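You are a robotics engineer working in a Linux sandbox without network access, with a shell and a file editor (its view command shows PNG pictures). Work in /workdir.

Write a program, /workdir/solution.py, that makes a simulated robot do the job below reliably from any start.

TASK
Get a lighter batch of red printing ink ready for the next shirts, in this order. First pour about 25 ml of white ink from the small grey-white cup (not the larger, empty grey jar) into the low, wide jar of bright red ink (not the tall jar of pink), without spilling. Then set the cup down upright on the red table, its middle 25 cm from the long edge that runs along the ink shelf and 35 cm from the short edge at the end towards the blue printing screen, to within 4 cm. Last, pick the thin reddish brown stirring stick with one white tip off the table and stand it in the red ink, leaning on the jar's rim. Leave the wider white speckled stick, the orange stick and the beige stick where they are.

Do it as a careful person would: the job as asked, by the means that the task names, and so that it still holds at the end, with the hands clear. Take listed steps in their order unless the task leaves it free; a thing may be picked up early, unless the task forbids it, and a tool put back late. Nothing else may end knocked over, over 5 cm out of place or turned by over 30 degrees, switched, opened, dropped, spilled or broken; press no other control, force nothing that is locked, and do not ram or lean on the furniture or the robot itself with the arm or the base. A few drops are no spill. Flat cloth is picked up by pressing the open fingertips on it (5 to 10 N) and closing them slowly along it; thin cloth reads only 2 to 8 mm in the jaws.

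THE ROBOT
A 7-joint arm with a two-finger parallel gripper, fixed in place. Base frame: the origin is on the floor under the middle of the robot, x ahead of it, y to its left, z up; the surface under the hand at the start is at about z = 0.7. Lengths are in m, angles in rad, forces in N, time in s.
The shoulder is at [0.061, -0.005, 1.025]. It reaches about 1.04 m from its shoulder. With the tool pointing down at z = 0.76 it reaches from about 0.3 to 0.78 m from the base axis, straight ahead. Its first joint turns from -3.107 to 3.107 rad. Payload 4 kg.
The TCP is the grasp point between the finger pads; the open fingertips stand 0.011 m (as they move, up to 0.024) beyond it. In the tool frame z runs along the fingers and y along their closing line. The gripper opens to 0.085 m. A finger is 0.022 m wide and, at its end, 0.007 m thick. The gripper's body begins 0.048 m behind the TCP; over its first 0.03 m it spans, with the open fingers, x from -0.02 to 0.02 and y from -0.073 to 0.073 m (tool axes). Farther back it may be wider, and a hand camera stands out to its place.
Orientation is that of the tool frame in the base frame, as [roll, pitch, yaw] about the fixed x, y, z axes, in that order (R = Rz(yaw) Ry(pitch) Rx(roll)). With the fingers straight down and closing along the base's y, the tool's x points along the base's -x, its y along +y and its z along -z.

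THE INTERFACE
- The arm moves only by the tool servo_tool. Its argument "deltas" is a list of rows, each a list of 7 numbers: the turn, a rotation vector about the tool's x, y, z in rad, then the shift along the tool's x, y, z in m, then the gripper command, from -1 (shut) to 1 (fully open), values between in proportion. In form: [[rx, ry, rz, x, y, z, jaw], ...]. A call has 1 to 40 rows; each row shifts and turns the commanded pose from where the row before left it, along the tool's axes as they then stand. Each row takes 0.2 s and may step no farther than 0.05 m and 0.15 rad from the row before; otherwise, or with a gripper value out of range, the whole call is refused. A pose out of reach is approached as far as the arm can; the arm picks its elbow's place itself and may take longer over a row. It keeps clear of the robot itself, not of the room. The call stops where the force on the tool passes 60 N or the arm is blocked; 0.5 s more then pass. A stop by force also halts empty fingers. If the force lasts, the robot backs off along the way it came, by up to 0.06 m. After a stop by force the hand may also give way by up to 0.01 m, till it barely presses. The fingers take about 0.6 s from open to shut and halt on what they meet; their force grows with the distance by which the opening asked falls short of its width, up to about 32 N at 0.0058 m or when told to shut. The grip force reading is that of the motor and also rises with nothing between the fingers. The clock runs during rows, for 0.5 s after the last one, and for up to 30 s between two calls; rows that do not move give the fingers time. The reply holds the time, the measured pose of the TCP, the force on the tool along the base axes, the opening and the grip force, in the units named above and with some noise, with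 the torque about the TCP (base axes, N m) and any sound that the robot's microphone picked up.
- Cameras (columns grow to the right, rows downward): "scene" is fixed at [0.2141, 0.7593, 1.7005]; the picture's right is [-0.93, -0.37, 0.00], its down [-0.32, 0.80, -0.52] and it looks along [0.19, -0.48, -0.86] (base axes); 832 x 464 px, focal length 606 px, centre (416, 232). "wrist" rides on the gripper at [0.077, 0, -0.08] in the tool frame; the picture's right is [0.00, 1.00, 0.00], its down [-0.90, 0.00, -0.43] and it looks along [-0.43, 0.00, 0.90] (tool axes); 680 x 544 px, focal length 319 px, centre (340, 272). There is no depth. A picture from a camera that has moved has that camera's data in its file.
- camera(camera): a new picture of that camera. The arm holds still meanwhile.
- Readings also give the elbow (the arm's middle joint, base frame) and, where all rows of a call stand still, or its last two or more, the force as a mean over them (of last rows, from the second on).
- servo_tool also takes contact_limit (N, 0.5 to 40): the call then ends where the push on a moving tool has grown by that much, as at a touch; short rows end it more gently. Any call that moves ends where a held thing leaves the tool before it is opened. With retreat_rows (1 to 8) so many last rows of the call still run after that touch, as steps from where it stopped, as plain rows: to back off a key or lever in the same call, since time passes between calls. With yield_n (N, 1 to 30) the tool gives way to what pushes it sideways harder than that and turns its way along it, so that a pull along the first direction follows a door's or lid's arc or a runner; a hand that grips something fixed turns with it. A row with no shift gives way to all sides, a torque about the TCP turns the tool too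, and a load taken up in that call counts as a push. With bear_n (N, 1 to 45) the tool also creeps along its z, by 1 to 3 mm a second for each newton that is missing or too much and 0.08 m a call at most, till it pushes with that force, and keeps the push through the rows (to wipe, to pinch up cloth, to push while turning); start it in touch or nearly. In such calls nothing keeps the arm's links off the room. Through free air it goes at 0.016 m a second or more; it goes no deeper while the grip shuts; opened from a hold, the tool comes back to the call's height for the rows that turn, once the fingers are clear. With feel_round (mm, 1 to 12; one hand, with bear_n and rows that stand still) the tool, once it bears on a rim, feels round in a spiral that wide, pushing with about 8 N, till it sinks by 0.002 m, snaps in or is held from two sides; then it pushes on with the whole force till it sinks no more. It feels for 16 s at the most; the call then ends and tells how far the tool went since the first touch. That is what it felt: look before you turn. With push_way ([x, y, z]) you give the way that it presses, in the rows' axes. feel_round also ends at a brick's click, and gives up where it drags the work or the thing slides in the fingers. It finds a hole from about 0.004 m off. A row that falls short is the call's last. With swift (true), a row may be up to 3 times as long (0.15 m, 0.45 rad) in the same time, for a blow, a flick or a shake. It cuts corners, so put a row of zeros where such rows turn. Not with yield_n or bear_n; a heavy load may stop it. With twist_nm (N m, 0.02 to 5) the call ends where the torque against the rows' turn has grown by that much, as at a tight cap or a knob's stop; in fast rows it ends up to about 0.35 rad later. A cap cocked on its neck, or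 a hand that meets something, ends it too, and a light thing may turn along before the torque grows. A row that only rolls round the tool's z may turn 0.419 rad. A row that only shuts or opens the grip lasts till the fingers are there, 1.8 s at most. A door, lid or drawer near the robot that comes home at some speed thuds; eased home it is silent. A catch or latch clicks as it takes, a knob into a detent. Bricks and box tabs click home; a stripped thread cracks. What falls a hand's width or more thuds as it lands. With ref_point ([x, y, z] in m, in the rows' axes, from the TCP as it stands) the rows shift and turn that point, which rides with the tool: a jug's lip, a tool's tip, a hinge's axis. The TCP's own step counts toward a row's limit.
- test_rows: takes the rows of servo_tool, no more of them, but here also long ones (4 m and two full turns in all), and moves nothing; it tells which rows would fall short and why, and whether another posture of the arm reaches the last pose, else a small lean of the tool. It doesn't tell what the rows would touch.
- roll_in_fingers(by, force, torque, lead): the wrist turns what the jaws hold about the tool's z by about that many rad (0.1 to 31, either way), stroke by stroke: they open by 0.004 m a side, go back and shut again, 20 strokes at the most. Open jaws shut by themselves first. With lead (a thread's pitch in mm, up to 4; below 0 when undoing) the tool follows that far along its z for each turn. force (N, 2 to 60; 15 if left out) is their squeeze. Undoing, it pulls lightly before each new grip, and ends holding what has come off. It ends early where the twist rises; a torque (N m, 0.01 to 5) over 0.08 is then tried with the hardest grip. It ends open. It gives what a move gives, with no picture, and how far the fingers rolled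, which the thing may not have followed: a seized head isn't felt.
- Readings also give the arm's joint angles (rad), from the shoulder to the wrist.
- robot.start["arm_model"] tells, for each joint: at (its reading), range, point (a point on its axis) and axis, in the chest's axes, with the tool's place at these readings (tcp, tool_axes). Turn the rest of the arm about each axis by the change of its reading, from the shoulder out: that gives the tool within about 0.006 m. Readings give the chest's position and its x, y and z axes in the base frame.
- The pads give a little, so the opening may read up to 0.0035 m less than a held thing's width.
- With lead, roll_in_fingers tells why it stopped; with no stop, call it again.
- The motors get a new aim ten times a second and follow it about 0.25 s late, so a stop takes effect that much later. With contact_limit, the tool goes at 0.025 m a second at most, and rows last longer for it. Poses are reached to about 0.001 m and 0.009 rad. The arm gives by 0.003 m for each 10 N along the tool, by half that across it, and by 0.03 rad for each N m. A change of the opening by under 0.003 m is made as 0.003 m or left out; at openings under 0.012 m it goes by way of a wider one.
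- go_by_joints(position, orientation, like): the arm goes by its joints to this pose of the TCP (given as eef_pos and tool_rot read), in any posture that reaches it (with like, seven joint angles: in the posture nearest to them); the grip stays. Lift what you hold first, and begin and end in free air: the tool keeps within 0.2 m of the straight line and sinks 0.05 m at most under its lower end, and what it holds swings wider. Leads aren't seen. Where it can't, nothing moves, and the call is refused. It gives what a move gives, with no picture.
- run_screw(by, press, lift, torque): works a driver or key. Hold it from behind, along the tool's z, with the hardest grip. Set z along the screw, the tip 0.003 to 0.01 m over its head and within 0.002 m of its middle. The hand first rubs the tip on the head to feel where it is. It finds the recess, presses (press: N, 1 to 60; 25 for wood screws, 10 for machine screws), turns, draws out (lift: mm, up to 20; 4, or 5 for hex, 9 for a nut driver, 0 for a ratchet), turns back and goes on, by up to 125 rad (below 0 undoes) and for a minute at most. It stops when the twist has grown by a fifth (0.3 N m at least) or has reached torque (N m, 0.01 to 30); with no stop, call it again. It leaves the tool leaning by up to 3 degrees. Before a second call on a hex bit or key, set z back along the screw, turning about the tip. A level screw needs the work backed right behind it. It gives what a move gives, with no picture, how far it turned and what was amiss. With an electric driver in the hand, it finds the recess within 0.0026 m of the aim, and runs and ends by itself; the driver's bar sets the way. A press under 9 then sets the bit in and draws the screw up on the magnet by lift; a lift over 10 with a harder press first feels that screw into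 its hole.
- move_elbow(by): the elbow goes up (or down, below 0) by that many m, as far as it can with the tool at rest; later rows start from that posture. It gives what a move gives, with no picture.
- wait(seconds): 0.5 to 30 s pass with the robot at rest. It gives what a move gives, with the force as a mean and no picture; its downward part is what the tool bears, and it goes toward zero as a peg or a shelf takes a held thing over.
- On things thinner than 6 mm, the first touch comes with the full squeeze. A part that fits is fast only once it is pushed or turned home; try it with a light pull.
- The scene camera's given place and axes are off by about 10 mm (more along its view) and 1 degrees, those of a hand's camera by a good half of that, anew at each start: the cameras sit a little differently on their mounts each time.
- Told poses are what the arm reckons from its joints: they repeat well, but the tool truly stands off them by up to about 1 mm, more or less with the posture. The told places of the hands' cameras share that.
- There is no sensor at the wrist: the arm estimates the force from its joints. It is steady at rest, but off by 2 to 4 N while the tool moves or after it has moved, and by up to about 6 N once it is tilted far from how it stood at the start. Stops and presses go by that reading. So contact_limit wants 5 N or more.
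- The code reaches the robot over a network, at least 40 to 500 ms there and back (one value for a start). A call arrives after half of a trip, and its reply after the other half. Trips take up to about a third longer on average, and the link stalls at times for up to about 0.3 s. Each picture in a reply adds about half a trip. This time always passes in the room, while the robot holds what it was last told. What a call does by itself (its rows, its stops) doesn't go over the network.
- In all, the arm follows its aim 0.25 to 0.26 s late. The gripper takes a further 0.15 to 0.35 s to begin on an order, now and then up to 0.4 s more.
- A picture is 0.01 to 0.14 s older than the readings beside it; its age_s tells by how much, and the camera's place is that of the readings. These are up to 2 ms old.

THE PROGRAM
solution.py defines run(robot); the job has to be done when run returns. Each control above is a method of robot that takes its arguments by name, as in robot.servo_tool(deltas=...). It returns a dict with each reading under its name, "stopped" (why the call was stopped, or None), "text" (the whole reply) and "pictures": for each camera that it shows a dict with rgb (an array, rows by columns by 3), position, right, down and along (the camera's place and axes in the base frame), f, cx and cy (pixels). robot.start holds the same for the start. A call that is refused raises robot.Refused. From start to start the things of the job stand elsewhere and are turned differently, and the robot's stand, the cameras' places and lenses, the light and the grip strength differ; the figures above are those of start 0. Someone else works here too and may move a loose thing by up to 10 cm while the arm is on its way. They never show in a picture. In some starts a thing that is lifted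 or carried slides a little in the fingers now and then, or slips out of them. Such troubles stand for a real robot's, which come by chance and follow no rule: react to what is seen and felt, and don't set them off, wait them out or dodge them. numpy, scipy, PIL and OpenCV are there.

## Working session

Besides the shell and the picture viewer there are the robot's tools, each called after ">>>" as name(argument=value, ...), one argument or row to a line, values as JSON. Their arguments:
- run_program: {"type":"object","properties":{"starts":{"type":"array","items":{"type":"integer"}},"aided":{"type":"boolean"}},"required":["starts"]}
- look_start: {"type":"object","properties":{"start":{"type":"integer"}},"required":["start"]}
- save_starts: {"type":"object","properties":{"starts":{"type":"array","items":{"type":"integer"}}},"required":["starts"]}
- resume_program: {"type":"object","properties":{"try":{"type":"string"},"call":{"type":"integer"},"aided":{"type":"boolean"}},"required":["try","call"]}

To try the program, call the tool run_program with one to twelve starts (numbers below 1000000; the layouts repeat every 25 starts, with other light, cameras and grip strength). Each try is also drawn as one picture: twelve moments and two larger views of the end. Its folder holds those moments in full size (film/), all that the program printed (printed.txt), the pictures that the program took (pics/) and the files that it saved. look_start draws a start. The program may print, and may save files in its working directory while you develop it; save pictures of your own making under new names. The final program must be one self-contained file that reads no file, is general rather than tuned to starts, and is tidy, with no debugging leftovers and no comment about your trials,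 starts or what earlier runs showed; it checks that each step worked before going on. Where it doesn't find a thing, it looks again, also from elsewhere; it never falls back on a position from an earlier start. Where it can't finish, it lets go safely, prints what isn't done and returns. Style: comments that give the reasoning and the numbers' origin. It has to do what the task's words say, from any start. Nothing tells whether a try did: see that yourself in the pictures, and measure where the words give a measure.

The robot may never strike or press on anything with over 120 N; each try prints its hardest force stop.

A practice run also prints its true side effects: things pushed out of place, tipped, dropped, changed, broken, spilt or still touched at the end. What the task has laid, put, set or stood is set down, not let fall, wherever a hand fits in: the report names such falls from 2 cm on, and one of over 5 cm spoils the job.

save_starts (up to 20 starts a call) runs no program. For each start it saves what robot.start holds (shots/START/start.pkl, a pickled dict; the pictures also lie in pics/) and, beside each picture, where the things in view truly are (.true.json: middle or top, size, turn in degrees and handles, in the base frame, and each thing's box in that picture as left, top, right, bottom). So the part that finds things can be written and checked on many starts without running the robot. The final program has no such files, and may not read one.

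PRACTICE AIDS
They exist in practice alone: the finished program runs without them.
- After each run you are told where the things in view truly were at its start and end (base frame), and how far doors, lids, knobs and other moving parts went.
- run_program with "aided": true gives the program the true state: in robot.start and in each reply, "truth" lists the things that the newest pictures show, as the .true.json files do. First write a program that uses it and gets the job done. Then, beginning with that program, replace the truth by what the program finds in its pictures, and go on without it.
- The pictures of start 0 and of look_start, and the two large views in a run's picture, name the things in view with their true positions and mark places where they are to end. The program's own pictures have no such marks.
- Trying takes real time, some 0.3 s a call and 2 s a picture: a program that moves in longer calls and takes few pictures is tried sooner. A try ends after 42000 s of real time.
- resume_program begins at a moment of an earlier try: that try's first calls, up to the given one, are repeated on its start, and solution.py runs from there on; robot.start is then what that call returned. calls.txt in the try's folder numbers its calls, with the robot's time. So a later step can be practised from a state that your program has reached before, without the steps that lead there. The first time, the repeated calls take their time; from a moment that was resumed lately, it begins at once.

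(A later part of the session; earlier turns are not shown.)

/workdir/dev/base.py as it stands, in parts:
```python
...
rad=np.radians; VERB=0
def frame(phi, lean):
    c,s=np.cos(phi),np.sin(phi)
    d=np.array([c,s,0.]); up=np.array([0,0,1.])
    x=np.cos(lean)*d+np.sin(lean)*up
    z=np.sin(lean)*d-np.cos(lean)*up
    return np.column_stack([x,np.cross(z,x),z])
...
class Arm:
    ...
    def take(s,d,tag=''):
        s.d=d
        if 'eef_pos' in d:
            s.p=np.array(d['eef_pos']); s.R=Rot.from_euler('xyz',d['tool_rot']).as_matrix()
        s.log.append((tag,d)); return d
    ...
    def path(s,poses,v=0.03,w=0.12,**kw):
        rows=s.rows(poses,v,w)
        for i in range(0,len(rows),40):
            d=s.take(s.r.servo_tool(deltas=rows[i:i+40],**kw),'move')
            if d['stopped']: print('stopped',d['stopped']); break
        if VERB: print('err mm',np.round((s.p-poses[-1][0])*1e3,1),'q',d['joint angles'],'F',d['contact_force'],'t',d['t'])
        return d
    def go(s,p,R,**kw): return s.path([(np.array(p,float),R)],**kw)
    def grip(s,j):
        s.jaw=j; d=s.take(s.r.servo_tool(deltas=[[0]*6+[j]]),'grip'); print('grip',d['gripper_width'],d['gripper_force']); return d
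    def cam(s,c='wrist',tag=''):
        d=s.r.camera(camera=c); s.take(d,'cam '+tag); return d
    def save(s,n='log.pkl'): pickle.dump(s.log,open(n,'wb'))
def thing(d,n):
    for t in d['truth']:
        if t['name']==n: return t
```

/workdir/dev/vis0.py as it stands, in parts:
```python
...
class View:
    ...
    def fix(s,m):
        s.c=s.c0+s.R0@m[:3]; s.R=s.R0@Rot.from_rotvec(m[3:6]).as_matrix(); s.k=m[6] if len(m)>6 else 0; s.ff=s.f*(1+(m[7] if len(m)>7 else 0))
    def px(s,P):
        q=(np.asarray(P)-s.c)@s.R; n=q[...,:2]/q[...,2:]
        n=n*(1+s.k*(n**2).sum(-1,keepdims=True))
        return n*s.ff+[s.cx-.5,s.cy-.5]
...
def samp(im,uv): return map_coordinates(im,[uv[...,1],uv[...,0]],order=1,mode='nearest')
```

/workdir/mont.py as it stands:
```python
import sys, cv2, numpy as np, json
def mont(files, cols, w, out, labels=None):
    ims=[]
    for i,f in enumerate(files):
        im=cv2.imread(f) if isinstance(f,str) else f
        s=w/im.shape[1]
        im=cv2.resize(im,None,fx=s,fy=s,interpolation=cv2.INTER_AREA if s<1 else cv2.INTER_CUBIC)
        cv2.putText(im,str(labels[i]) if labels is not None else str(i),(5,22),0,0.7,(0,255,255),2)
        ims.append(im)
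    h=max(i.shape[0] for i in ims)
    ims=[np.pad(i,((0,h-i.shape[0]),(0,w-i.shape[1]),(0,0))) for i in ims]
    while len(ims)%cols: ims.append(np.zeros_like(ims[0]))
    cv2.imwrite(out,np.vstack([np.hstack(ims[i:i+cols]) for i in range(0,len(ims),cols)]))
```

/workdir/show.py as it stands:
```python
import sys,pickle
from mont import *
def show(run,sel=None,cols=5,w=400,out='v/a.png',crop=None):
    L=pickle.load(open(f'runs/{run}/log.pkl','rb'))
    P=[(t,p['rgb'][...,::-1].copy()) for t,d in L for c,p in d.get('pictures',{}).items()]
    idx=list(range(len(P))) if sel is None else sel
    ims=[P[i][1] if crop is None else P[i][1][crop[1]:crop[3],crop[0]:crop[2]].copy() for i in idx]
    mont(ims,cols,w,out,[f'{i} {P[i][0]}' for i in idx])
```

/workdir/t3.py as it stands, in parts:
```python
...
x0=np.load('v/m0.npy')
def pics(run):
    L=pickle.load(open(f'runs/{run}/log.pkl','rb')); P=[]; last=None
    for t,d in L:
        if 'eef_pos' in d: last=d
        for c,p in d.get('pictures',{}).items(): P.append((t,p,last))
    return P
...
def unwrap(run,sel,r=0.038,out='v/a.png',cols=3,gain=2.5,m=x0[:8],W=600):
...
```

View /workdir/v/a.png

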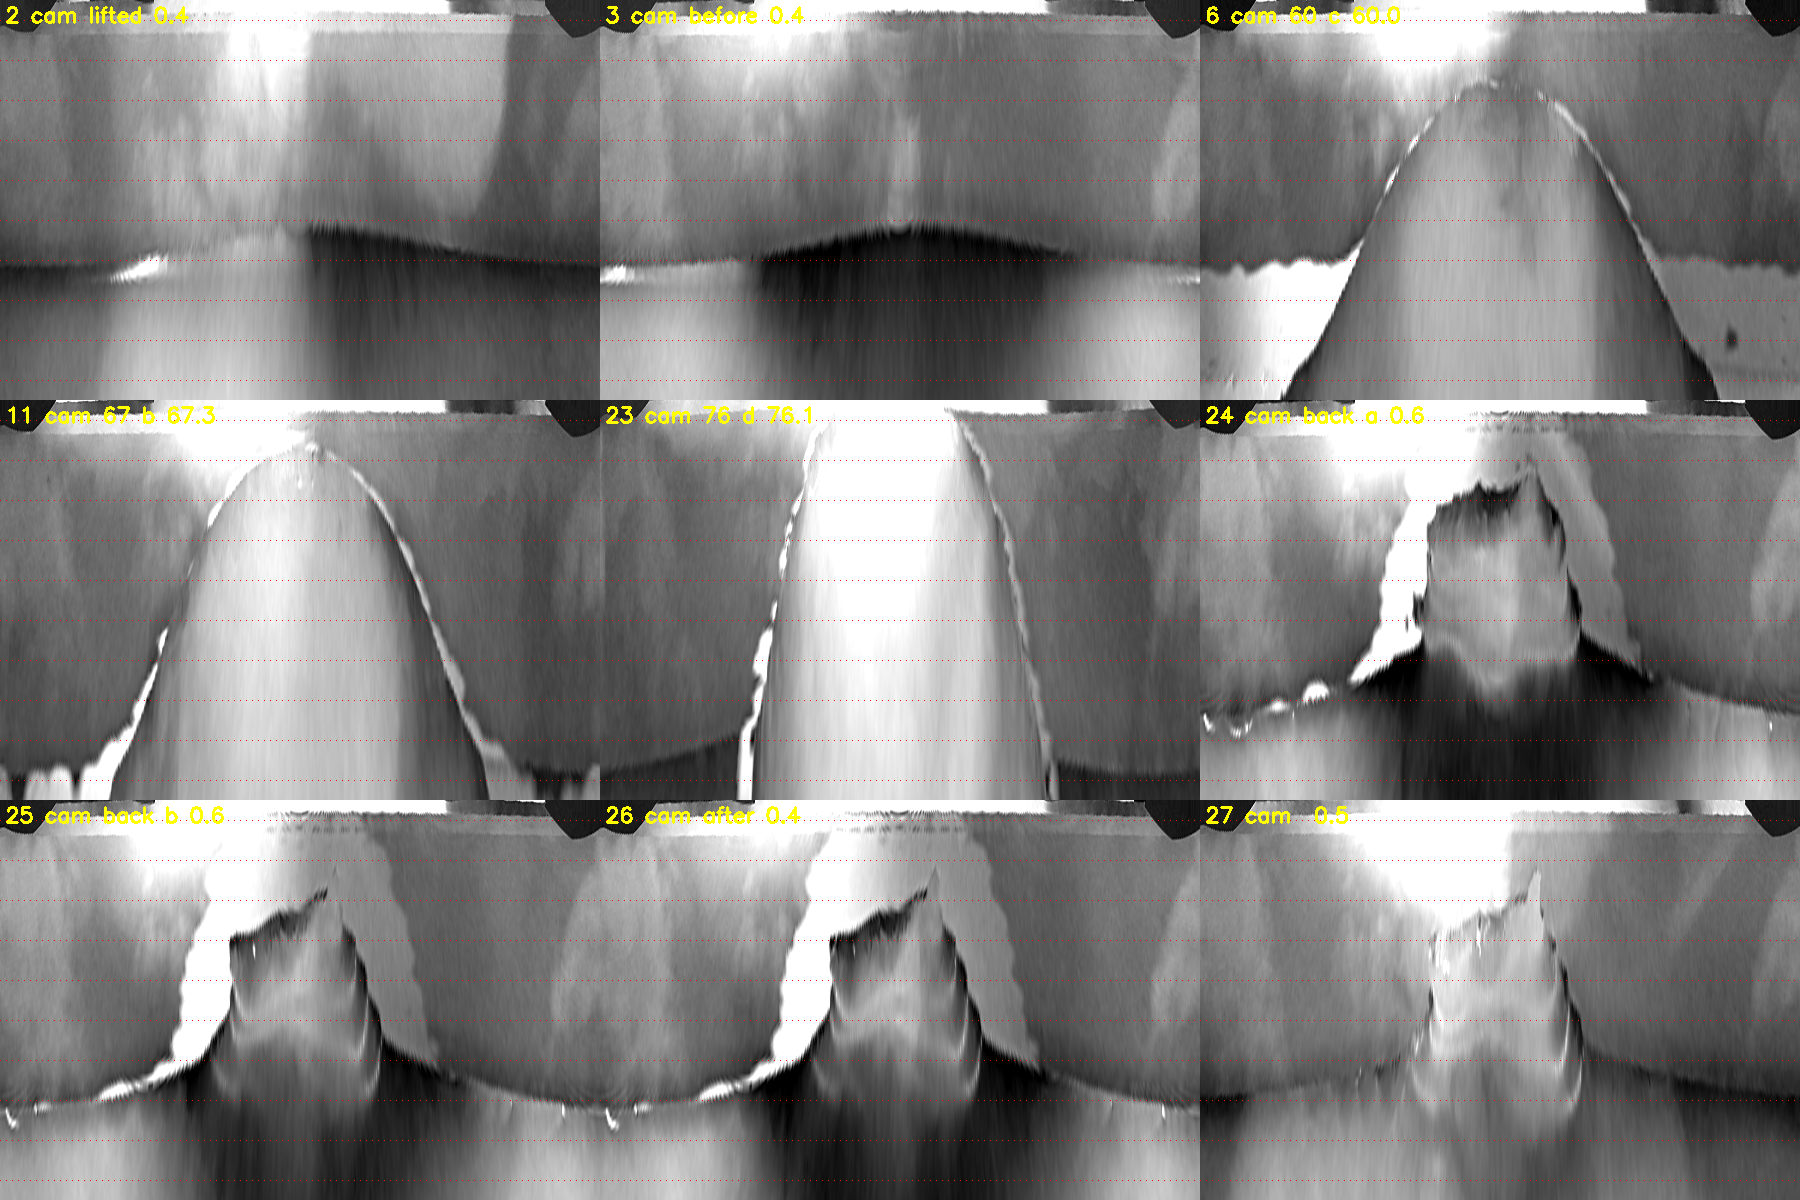

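```bash
cd /workdir; cat > dev/e4.py <<'E'
def run(robot):
    a=Arm(robot)
    cup=np.array(thing(robot.start,'white mixing cup')['centre']); jar=np.array(thing(robot.start,'red ink jar')['centre'])
    az=np.arctan2(cup[1],cup[0]); L=rad(35)
    try:
        R=frame(az,L); d=np.array([np.cos(az),np.sin(az),0]); up=np.array([0,0,1.])
        g=np.array([cup[0],cup[1],0.794-0.018])
        a.take(robot.go_by_joints(position=list(g+0.2*up-0.035*d),orientation=list(Rot.from_matrix(R).as_euler('xyz'))))
        a.path([(g+0.06*up-0.035*d,R),(g-0.035*d,R)],v=0.02)
        a.go(g,R,v=0.008)
        a.grip(0.8)
        a.go(g+0.11*up,R,v=0.015); a.cam(tag='lifted')
        phi=np.arctan2(jar[1],jar[0])-rad(70); d=np.array([np.cos(phi),np.sin(phi),0])
        def pose(th):
            ax=np.cos(th)*up+np.sin(th)*d; fw=np.cos(th)*d-np.sin(th)*up
            h=max(0,min(0.094*np.cos(th),0.045/max(np.tan(th),1e-3)))+0.014
            lip=np.array([jar[0],jar[1],0.785+h])-0.012*d
            return lip-0.018*ax-0.039*fw, frame(phi,L-th)
        p,R=pose(0)
        def weigh(tag):
            a.path([(p-0.09*d+0.03*up,R),(p-0.09*d,R)],v=0.012,w=0.08)
            for k in range(2):
                w=a.take(robot.wait(seconds=4),'weigh'); print(tag,w['mean force'],w['wrist_torque'],w['eef_pos'],w['joint angles'][:4])
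        for k in range(3): weigh('w0')
        a.cam(tag='before')
        for t in (64,68,70,72,74,76,78,82):
            a.go(p,R,v=0.02)
            a.path([pose(rad(x)) for x in np.linspace(0,t,20)[1:]],v=0.02,w=0.1)
            a.cam(tag=f'{t} a'); F=[]
            for k in range(5): F.append(a.take(robot.wait(seconds=1))['mean force'][2])
            print(t,F)
            a.cam(tag=f'{t} b')
            a.path([pose(rad(x)) for x in np.linspace(t,0,15)[1:]],v=0.02,w=0.1)
            weigh(t); a.cam(tag=f'after {t}')
        goal=np.array([0.665,0.269,g[2]]); R=frame(np.arctan2(goal[1],goal[0]),L)
        a.go(goal+0.115*up,R,v=0.015,w=0.08)
        a.go(goal+0.01*up,R,v=0.015)
        a.go(goal-0.004*up,R,v=0.003,contact_limit=6)
        a.grip(1.0); a.cam()
        d=np.array([*R[:2,0],0]); d/=np.linalg.norm(d)
        a.path([(goal-0.04*d,R),(goal-0.04*d+0.15*up,R)],v=0.015)
    finally: a.save()
E
cat dev/base.py dev/e4.py > solution.py
```

```text
(no output)
```

>>> run_program(
  starts=[0],
  aided=true,
)

```text
start 0: the program ran to its end; ended at 337 s after 134 calls; force stops 0; side effects: none; picture: runs/006_start0/film.png
truly, at the start (base frame, m): white mixing cup middle [0.32, 0.492, 0.747], turned 142.0 degrees; red ink jar middle [0.452, 0.381, 0.743], turned 81.0 degrees; folding table top [0.474, 0.262, 0.7], turned -45.0 degrees; stirring stick middle [0.546, 0.037, 0.702], turned -45.0 degrees; red jar top [0.452, 0.381, 0.704], turned 81.0 degrees
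truly, at the end (base frame, m): white mixing cup middle [0.665, 0.268, 0.747], turned 107.0 degrees; red ink jar middle [0.452, 0.381, 0.743], turned 81.0 degrees; folding table top [0.474, 0.262, 0.7], turned -45.0 degrees; stirring stick middle [0.546, 0.037, 0.702], turned -45.0 degrees; red jar top [0.452, 0.381, 0.704], turned 81.0 degrees; stirring stick middle [0.775, 0.342, 0.757], turned -86.0 degrees; oil pouch middle [0.809, 0.127, 0.802], turned -45.0 degrees; blue jar middle [0.737, 0.448, 0.778], turned -45.0 degrees; stirring stick middle [0.637, 0.507, 0.811], turned 179.0 degrees; green jar middle [0.636, 0.491, 0.78], turned -45.0 degrees; yellow mixing cup middle [0.818, 0.346, 0.729], turned -45.0 degrees; pink jar middle [0.54, 0.549, 0.778], turned -45.0 degrees; orange jar middle [0.951, 0.256, 0.763], turned -45.0 degrees
984, 1.45]
w0 [1.72, -1.26, 1.25] [0.29, 0.37, 0.09] [0.3295, 0.4517, 0.8741] [1.862, 0.981, 0.984, 1.45]
w0 [0.98, -1.67, 0.55] [0.4, 0.22, 0.23] [0.33, 0.451, 0.875] [1.855, 0.979, 0.976, 1.442]
w0 [0.96, -1.67, 0.58] [0.39, 0.23, 0.25] [0.33, 0.451, 0.875] [1.855, 0.979, 0.976, 1.442]
w0 [0.57, -0.34, -0.39] [0.22, 0.14, -0.03] [0.3296, 0.4512, 0.8752] [1.852, 0.974, 0.97, 1.443]
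w0 [0.57, -0.38, -0.4] [0.24, 0.13, -0.03] [0.3296, 0.4512, 0.8752] [1.852, 0.974, 0.97, 1.443]
64 [-2.23, -2.2, -2.19, -2.21, -2.2]
64 [1.42, -1.72, -0.95] [0.32, 0.22, 0.14] [0.3298, 0.4508, 0.8755] [1.859, 0.976, 0.976, 1.449]
64 [1.43, -1.7, -0.94] [0.3, 0.22, 0.15] [0.3298, 0.4508, 0.8755] [1.859, 0.976, 0.976, 1.449]
68 [-2.42, -2.41, -2.44, -2.47, -2.45]
68 [-0.08, -1.08, 0.01] [0.11, -0.03, 0.19] [0.329, 0.4508, 0.8752] [1.854, 0.972, 0.969, 1.447]
68 [-0.05, -1.06, -0.01] [0.1, -0.05, 0.18] [0.329, 0.4508, 0.8752] [1.854, 0.972, 0.969, 1.447]
70 [-2.45, -2.47, -2.5, -2.49, -2.48]
70 [0.28, -1.34, -1.13] [0.22, 0.0, 0.13] [0.3295, 0.4515, 0.8752] [1.845, 0.963, 0.951, 1.445]
70 [0.28, -1.3, -1.17] [0.22, 0.0, 0.13] [0.3295, 0.4515, 0.8752] [1.845, 0.963, 0.951, 1.445]
72 [-3.12, -3.12, -3.13, -3.12, -3.08]
72 [0.24, -1.17, 2.19] [0.19, 0.25, 0.11] [0.3302, 0.4516, 0.8735] [1.84, 0.962, 0.935, 1.447]
72 [0.22, -1.19, 2.2] [0.2, 0.27, 0.09] [0.3302, 0.4516, 0.8735] [1.84, 0.962, 0.935, 1.447]
74 [-1.2, -1.21, -1.24, -1.2, -1.22]
74 [-0.03, -0.25, -1.07] [0.08, -0.21, 0.02] [0.3299, 0.4505, 0.8748] [1.84, 0.962, 0.935, 1.445]
74 [-0.03, -0.27, -1.06] [0.09, -0.23, 0.02] [0.3299, 0.4505, 0.8748] [1.84, 0.962, 0.935, 1.445]
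76 [-3.7, -3.66, -3.62, -3.59, -3.57]
76 [0.19, -2.12, 0.29] [0.35, 0.14, 0.19] [0.3301, 0.4506, 0.8756] [1.831, 0.948, 0.916, 1.449]
76 [0.16, -2.11, 0.27] [0.36, 0.14, 0.17] [0.3301, 0.4506, 0.8756] [1.831, 0.948, 0.916, 1.449]
78 [-1.84, -1.83, -1.83, -1.82, -1.84]
78 [1.11, -0.34, -1.18] [0.14, 0.04, 0.12] [0.3298, 0.4504, 0.8752] [1.831, 0.949, 0.909, 1.447]
78 [1.09, -0.36, -1.19] [0.14, 0.08, 0.13] [0.3298, 0.4504, 0.8752] [1.831, 0.949, 0.909, 1.447]
82 [-1.67, -1.61, -1.56, -1.53, -1.48]
82 [1.0, -0.35, -0.47] [0.17, 0.09, 0.1] [0.3292, 0.4507, 0.8753] [1.831, 0.949, 0.908, 1.447]
82 [0.96, -0.37, -0.47] [0.18, 0.07, 0.09] [0.3292, 0.4507, 0.8753] [1.831, 0.949, 0.908, 1.447]
stopped stopped in row 5: the force on the tool changed by as much as was asked; the commanded pose now lies on the row's line, as far along as the tool got
grip 0.0851 0.1
```

```bash
cd /workdir; cat runs/006_start0/printed.txt; python3 -c "
from show import *
show('006_start0',list(range(4,28)),6,330,crop=(160,0,520,500))"
```

```text
grip 0.0795 19.0
w0 [1.73, -1.27, 1.26] [0.27, 0.38, 0.1] [0.3296, 0.4517, 0.8741] [1.862, 0.981, 0.984, 1.45]
w0 [1.72, -1.26, 1.25] [0.29, 0.37, 0.09] [0.3295, 0.4517, 0.8741] [1.862, 0.981, 0.984, 1.45]
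w0 [0.98, -1.67, 0.55] [0.4, 0.22, 0.23] [0.33, 0.451, 0.875] [1.855, 0.979, 0.976, 1.442]
w0 [0.96, -1.67, 0.58] [0.39, 0.23, 0.25] [0.33, 0.451, 0.875] [1.855, 0.979, 0.976, 1.442]
w0 [0.57, -0.34, -0.39] [0.22, 0.14, -0.03] [0.3296, 0.4512, 0.8752] [1.852, 0.974, 0.97, 1.443]
w0 [0.57, -0.38, -0.4] [0.24, 0.13, -0.03] [0.3296, 0.4512, 0.8752] [1.852, 0.974, 0.97, 1.443]
64 [-2.23, -2.2, -2.19, -2.21, -2.2]
64 [1.42, -1.72, -0.95] [0.32, 0.22, 0.14] [0.3298, 0.4508, 0.8755] [1.859, 0.976, 0.976, 1.449]
64 [1.43, -1.7, -0.94] [0.3, 0.22, 0.15] [0.3298, 0.4508, 0.8755] [1.859, 0.976, 0.976, 1.449]
68 [-2.42, -2.41, -2.44, -2.47, -2.45]
68 [-0.08, -1.08, 0.01] [0.11, -0.03, 0.19] [0.329, 0.4508, 0.8752] [1.854, 0.972, 0.969, 1.447]
68 [-0.05, -1.06, -0.01] [0.1, -0.05, 0.18] [0.329, 0.4508, 0.8752] [1.854, 0.972, 0.969, 1.447]
70 [-2.45, -2.47, -2.5, -2.49, -2.48]
70 [0.28, -1.34, -1.13] [0.22, 0.0, 0.13] [0.3295, 0.4515, 0.8752] [1.845, 0.963, 0.951, 1.445]
70 [0.28, -1.3, -1.17] [0.22, 0.0, 0.13] [0.3295, 0.4515, 0.8752] [1.845, 0.963, 0.951, 1.445]
72 [-3.12, -3.12, -3.13, -3.12, -3.08]
72 [0.24, -1.17, 2.19] [0.19, 0.25, 0.11] [0.3302, 0.4516, 0.8735] [1.84, 0.962, 0.935, 1.447]
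72 [0.22, -1.19, 2.2] [0.2, 0.27, 0.09] [0.3302, 0.4516, 0.8735] [1.84, 0.962, 0.935, 1.447]
74 [-1.2, -1.21, -1.24, -1.2, -1.22]
74 [-0.03, -0.25, -1.07] [0.08, -0.21, 0.02] [0.3299, 0.4505, 0.8748] [1.84, 0.962, 0.935, 1.445]
74 [-0.03, -0.27, -1.06] [0.09, -0.23, 0.02] [0.3299, 0.4505, 0.8748] [1.84, 0.962, 0.935, 1.445]
76 [-3.7, -3.66, -3.62, -3.59, -3.57]
76 [0.19, -2.12, 0.29] [0.35, 0.14, 0.19] [0.3301, 0.4506, 0.8756] [1.831, 0.948, 0.916, 1.449]
76 [0.16, -2.11, 0.27] [0.36, 0.14, 0.17] [0.3301, 0.4506, 0.8756] [1.831, 0.948, 0.916, 1.449]
78 [-1.84, -1.83, -1.83, -1.82, -1.84]
78 [1.11, -0.34, -1.18] [0.14, 0.04, 0.12] [0.3298, 0.4504, 0.8752] [1.831, 0.949, 0.909, 1.447]
78 [1.09, -0.36, -1.19] [0.14, 0.08, 0.13] [0.3298, 0.4504, 0.8752] [1.831, 0.949, 0.909, 1.447]
82 [-1.67, -1.61, -1.56, -1.53, -1.48]
82 [1.0, -0.35, -0.47] [0.17, 0.09, 0.1] [0.3292, 0.4507, 0.8753] [1.831, 0.949, 0.908, 1.447]
82 [0.96, -0.37, -0.47] [0.18, 0.07, 0.09] [0.3292, 0.4507, 0.8753] [1.831, 0.949, 0.908, 1.447]
stopped stopped in row 5: the force on the tool changed by as much as was asked; the commanded pose now lies on the row's line, as far along as the tool got
grip 0.0851 0.1
```

View /workdir/v/a.png

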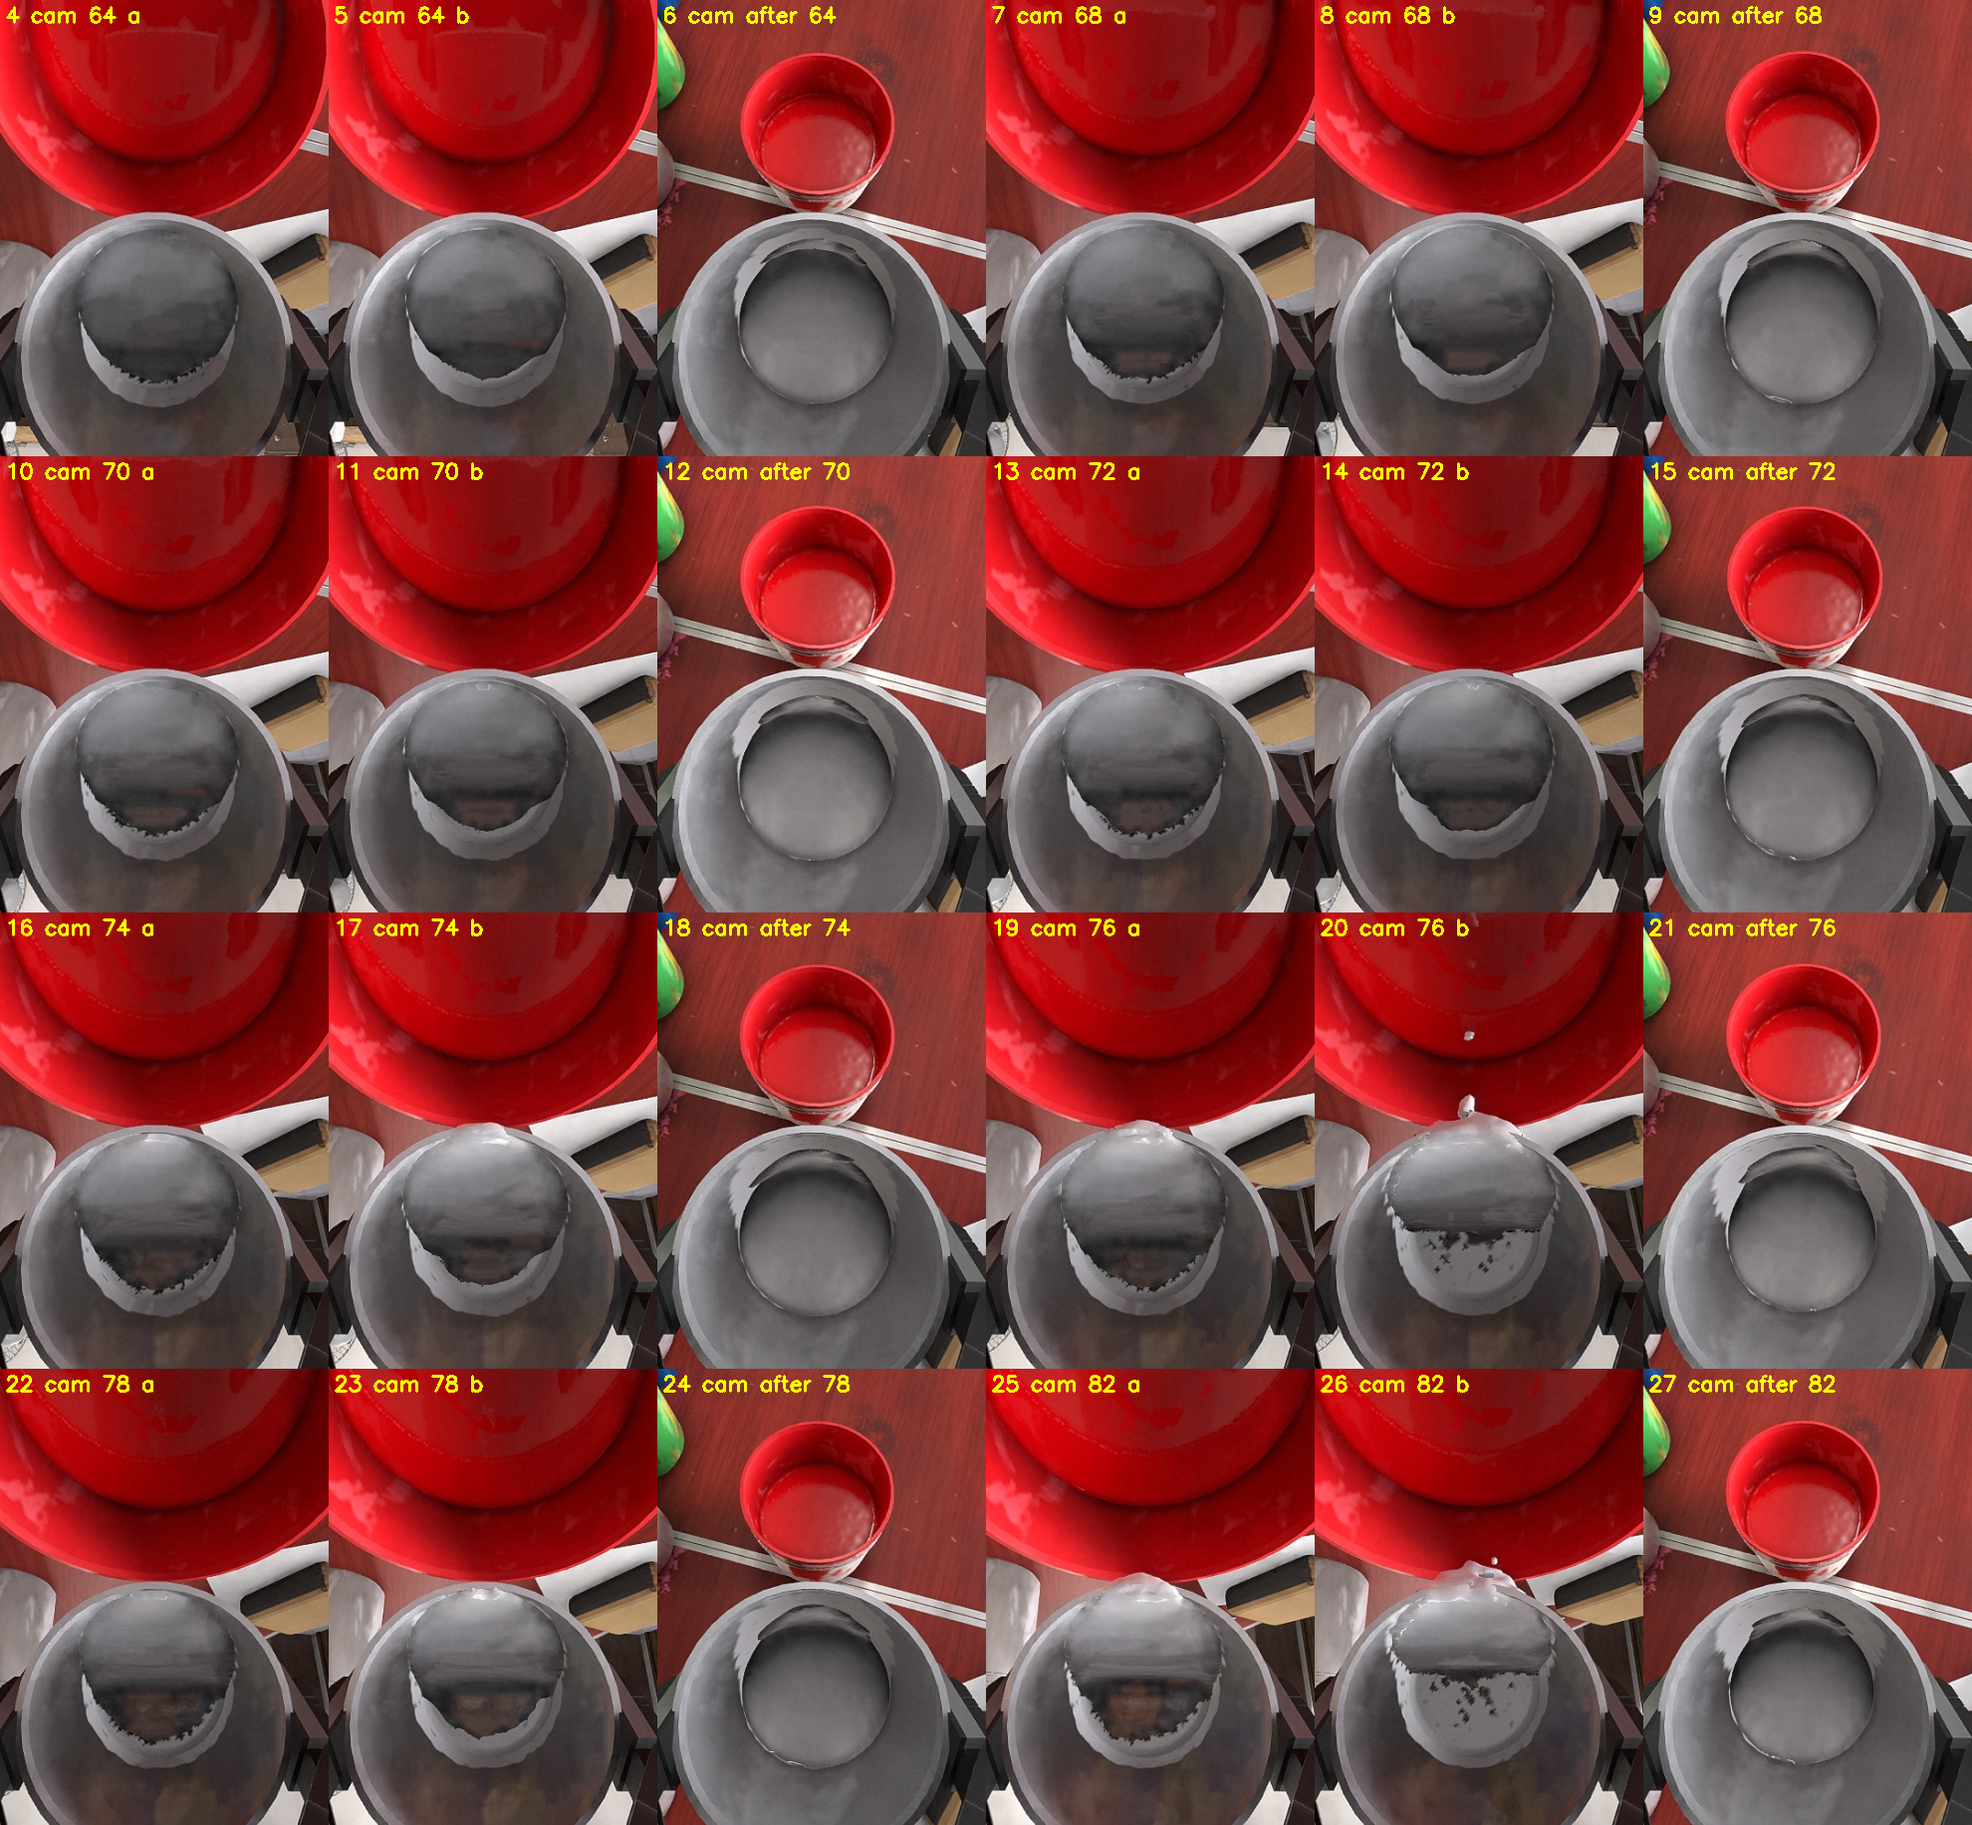

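```bash
cd /workdir; cat runs/006_start0/calls.txt | sed -n '85,104p' | tr '\n' ';'; python3 -c "
from t3 import *
unwrap('006_start0',[3,6,9,12,15,18,21,24,27],r=0.039,gain=1.8,W=500)"
```

```text
85 220.7 s wait;86 221.0 s camera;87 222.9 s servo_tool;88 227.4 s servo_tool;89 227.7 s camera;90 229.6 s wait;91 231.4 s wait;92 233.2 s wait;93 234.9 s wait;94 236.7 s wait;95 237.0 s camera;96 240.7 s servo_tool;97 243.7 s servo_tool;98 248.4 s wait;99 253.2 s wait;100 253.5 s camera;101 255.4 s servo_tool;102 260.1 s servo_tool;103 260.4 s camera;104 262.3 s wait;[-1.37 -0.51  0.98] 0.05725141928372007
[-1.38 -0.52  0.96] 0.05948322044670856
[-1.43 -0.5   0.94] 0.05465210078159366
[-1.5  -0.5   1.01] 0.05117988076756147
[-1.53 -0.5   1.01] 0.05829541818584694
[-1.54 -0.5   1.01] 0.05452288138355771
[-1.51 -0.49  0.9 ] 0.04107613802204618
[-1.55 -0.49  0.93] 0.05175465113722161
[-1.56 -0.49  0.86] 0.04509908951945418
```

View /workdir/v/a.png

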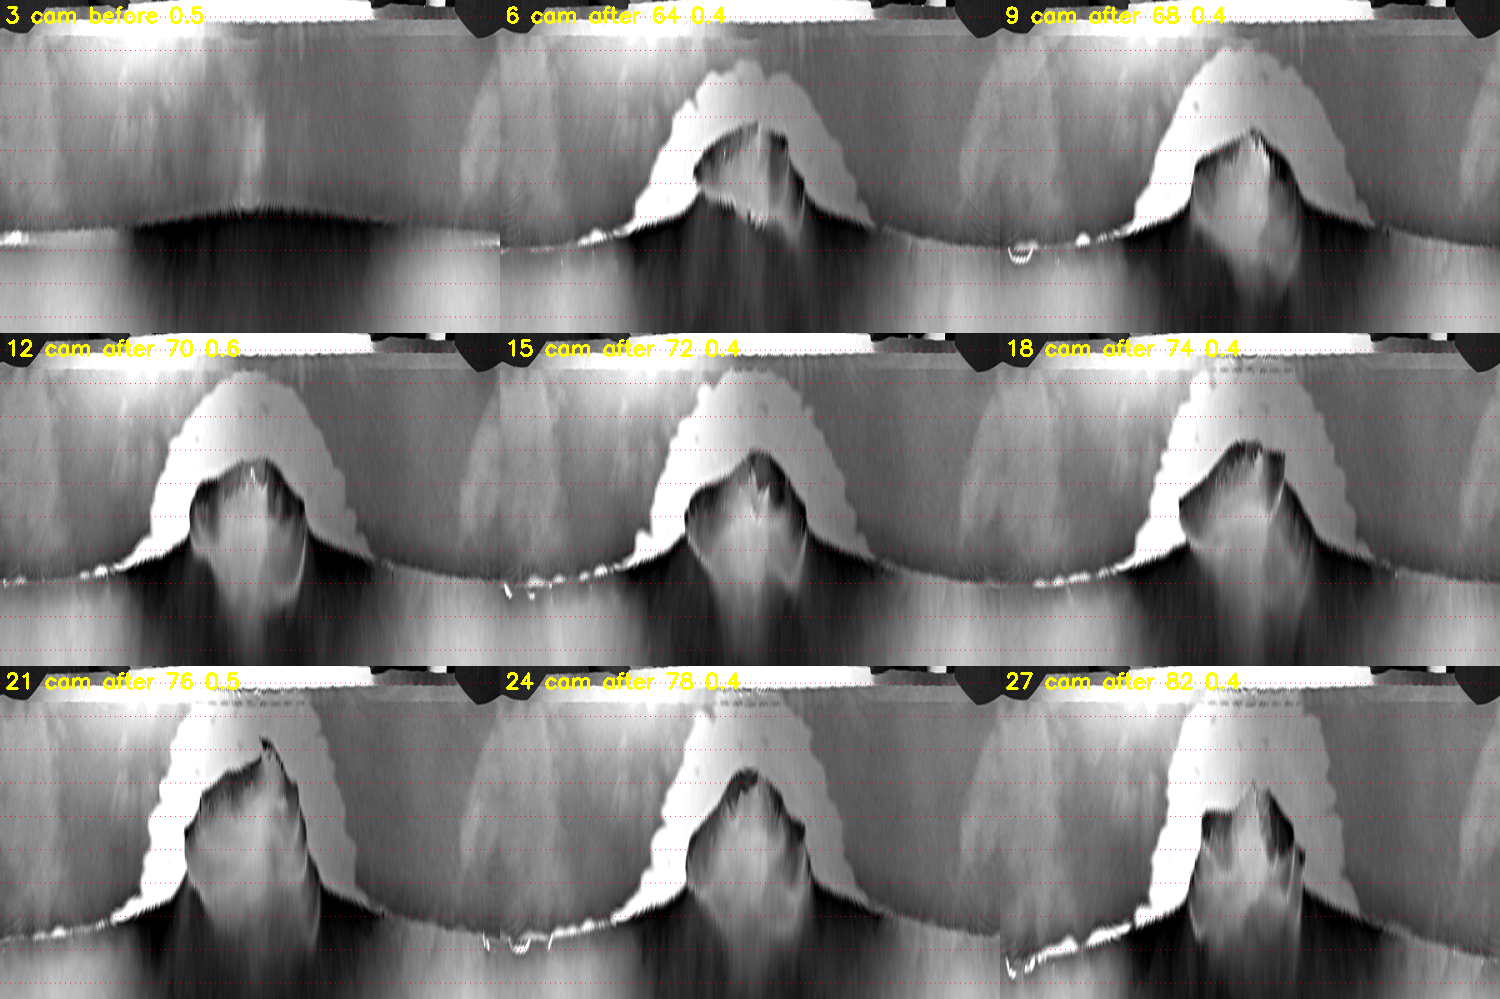

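```bash
cd /workdir; cat > t4.py <<'E'
from t3 import *
def fitjar(v,c):
    im=v.rgb.astype(np.float32); g=im[...,0]
    th=np.radians(np.r_[0:360:3.]); D=np.stack([np.cos(th),np.sin(th),0*th],-1)
    return c
def unj(items,r=0.052,out='v/a.png',cols=3,c=np.array([0.4526,0.380,0.786]),W=500):
    ims=[]
    for run,i in items:
        t,p,d=pics(run)[i]; v=View(p); v.fix(x0[:8])
        a0=np.arctan2(*(c-v.c)[1::-1])
        dep=np.arange(-0.005,0.075,0.00025); a=a0+np.radians(np.arange(-110,110,0.45))
        Q=c+np.stack(np.broadcast_arrays(r*np.cos(a)[None],r*np.sin(a)[None],-dep[:,None]),-1)
        g=np.stack([samp(v.rgb[...,k].astype(np.float32),v.px(Q)) for k in (2,1,0)],-1)
        g=np.clip((g-np.median(g,axis=(0,1)))*3+110,0,255).astype(np.uint8)
        for k in range(0,8): g[20+40*k,::6]=(0,255,0)
        ims.append((g,f'{run[:3]} {i} {t}'))
    mont([i[0] for i in ims],cols,W,out,[i[1] for i in ims])
if __name__=='__main__':
  unj([('005_start0',3),('005_start0',26),('006_start0',3),('006_start0',18),('006_start0',21),('006_start0',27)])
E
python3 t4.py
```

```text
(no output)
```

View /workdir/v/a.png

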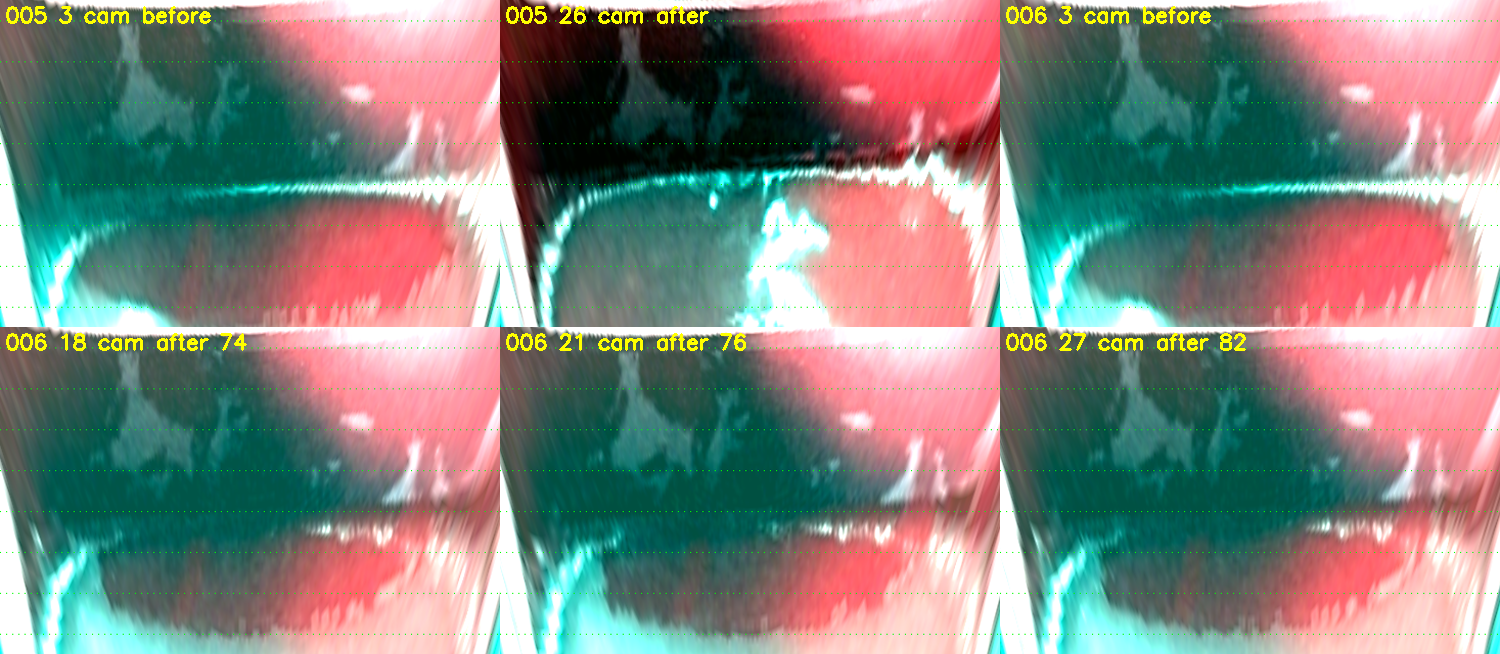

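```bash
cd /workdir; ls runs/006_start0/film runs/005_start0/film; python3 -c "
import cv2; print(cv2.imread('runs/006_start0/film.png').shape)"
```

```text
runs/005_start0/film:
00_0s.png
01_14s.png
02_23s.png
03_38s.png
04_50s.png
05_58s.png
06_69s.png
07_78s.png
08_88s.png
09_119s.png
10_128s.png
11_140s.png

runs/006_start0/film:
00_0s.png
01_23s.png
02_46s.png
03_76s.png
04_95s.png
05_116s.png
06_137s.png
07_164s.png
08_199s.png
09_248s.png
10_293s.png
11_337s.png
(1000, 1280, 3)
```

View /workdir/runs/006_start0/film.png

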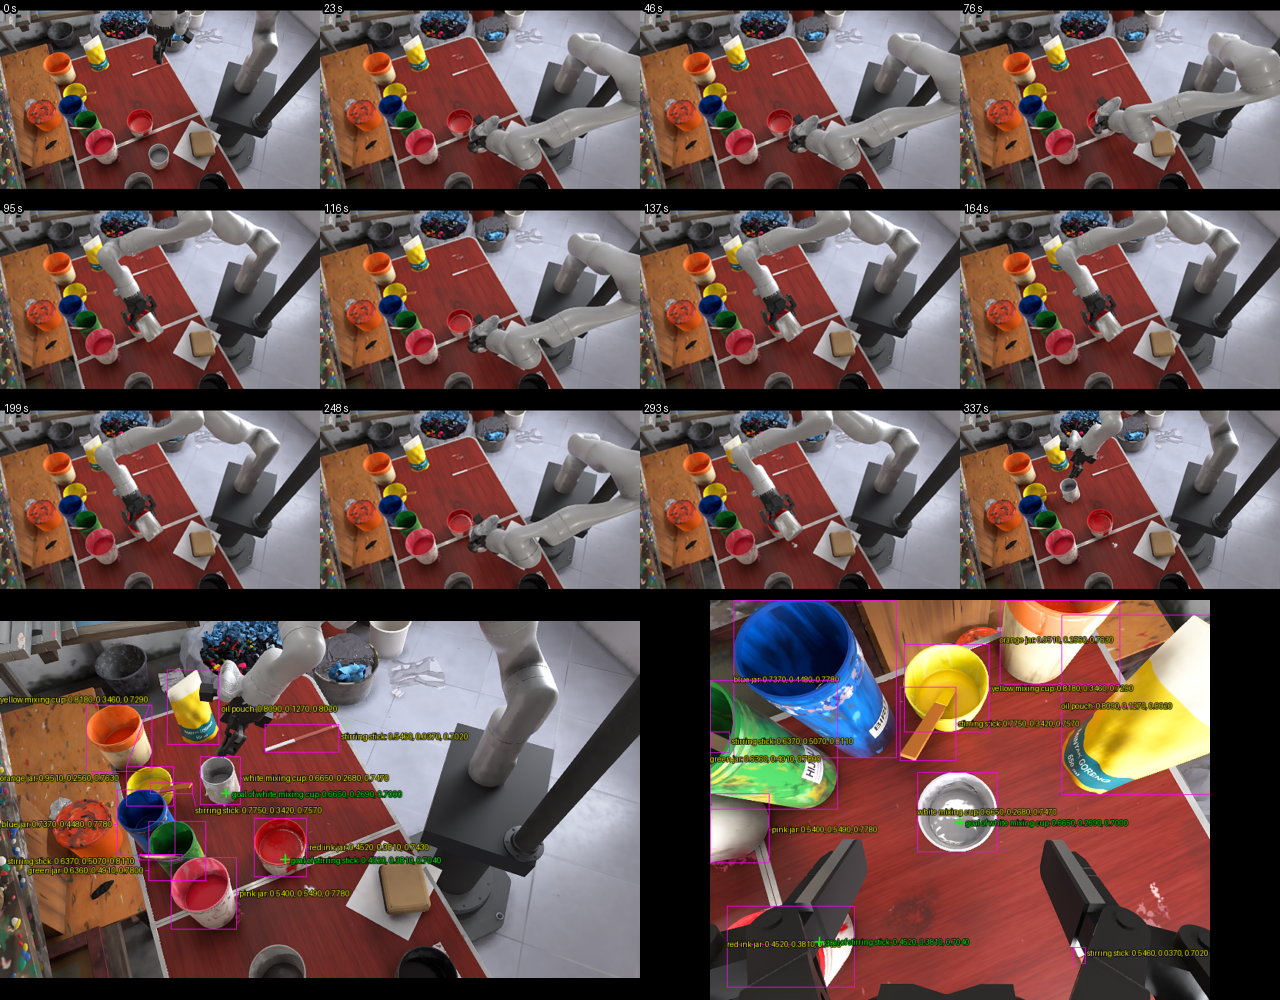

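```bash
cd /workdir; python3 -c "
from mont import *
import cv2
f=['006_start0/film/00_0s','006_start0/film/09_248s','006_start0/film/11_337s','005_start0/film/11_140s']
ims=[cv2.imread(f'runs/{k}.png') for k in f]; print(ims[0].shape)
mont([i[240:400,300:460].copy() for i in ims],4,400,'v/a.png',f)
from show import *
show('006_start0',[18,21,24,27],4,400,out='v/b.png',crop=(240,45,440,245))
cv2.imwrite('v/a.png',np.vstack([cv2.imread('v/a.png'),cv2.imread('v/b.png')]))"
```

```text
(400, 640, 3)
```

View /workdir/v/a.png

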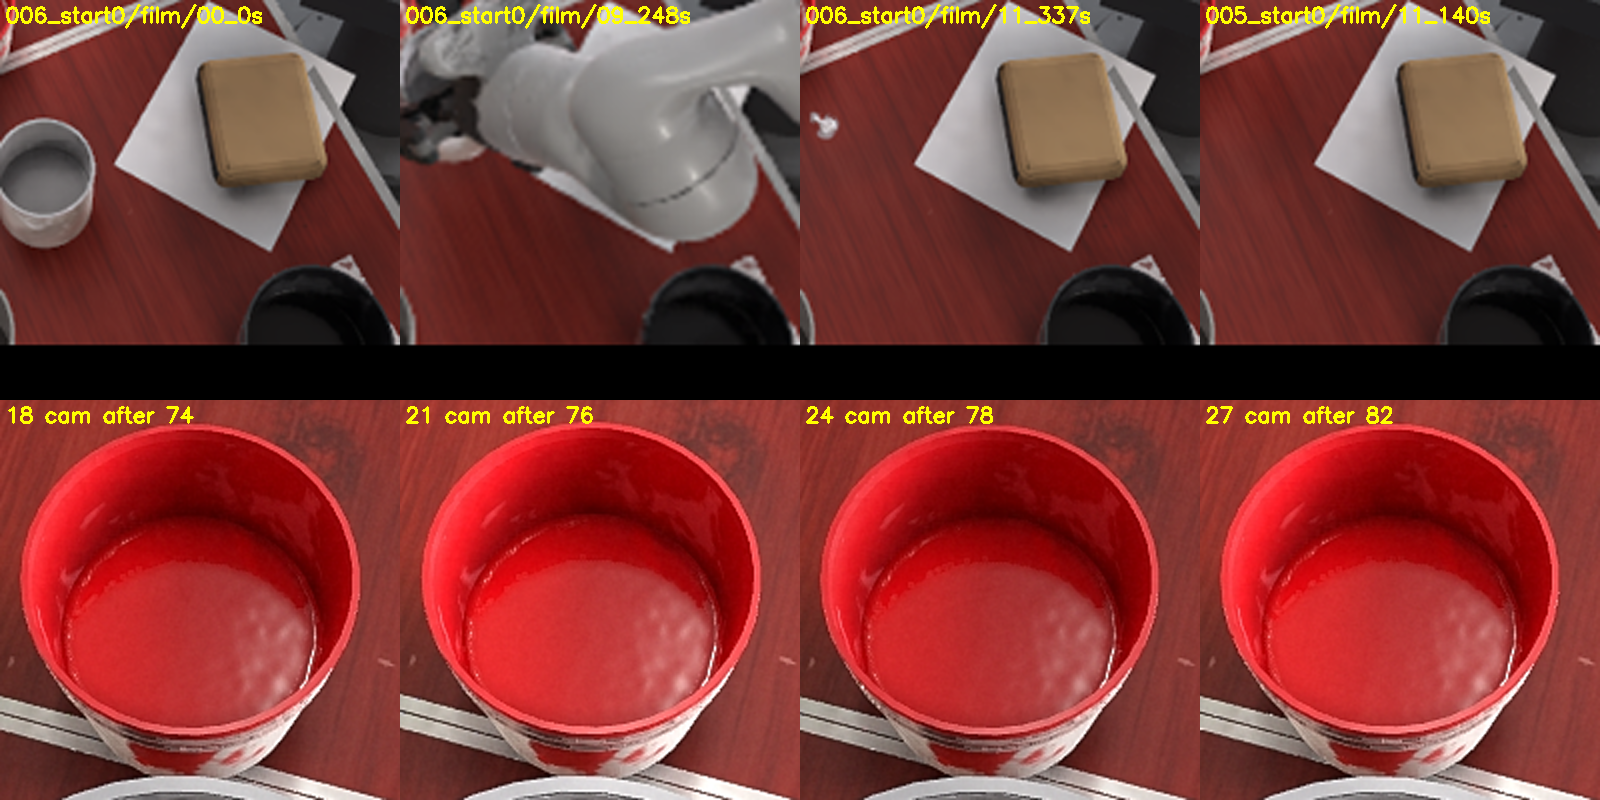

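```bash
cd /workdir; python3 -c "
from mont import *
import cv2
f=['006_start0/film/00_0s','006_start0/film/09_248s','006_start0/film/11_337s','005_start0/film/11_140s']
ims=[cv2.imread(f'runs/{k}.png') for k in f]; print(ims[0].shape)
mont([i[200:290,240:330].copy() for i in ims],4,400,'v/a.png',f)
from show import *
show('006_start0',[17,20,23,26],4,400,out='v/b.png',crop=(190,0,490,300))
cv2.imwrite('v/a.png',np.vstack([cv2.imread('v/a.png'),cv2.imread('v/b.png')]))"
```

```text
(400, 640, 3)
```

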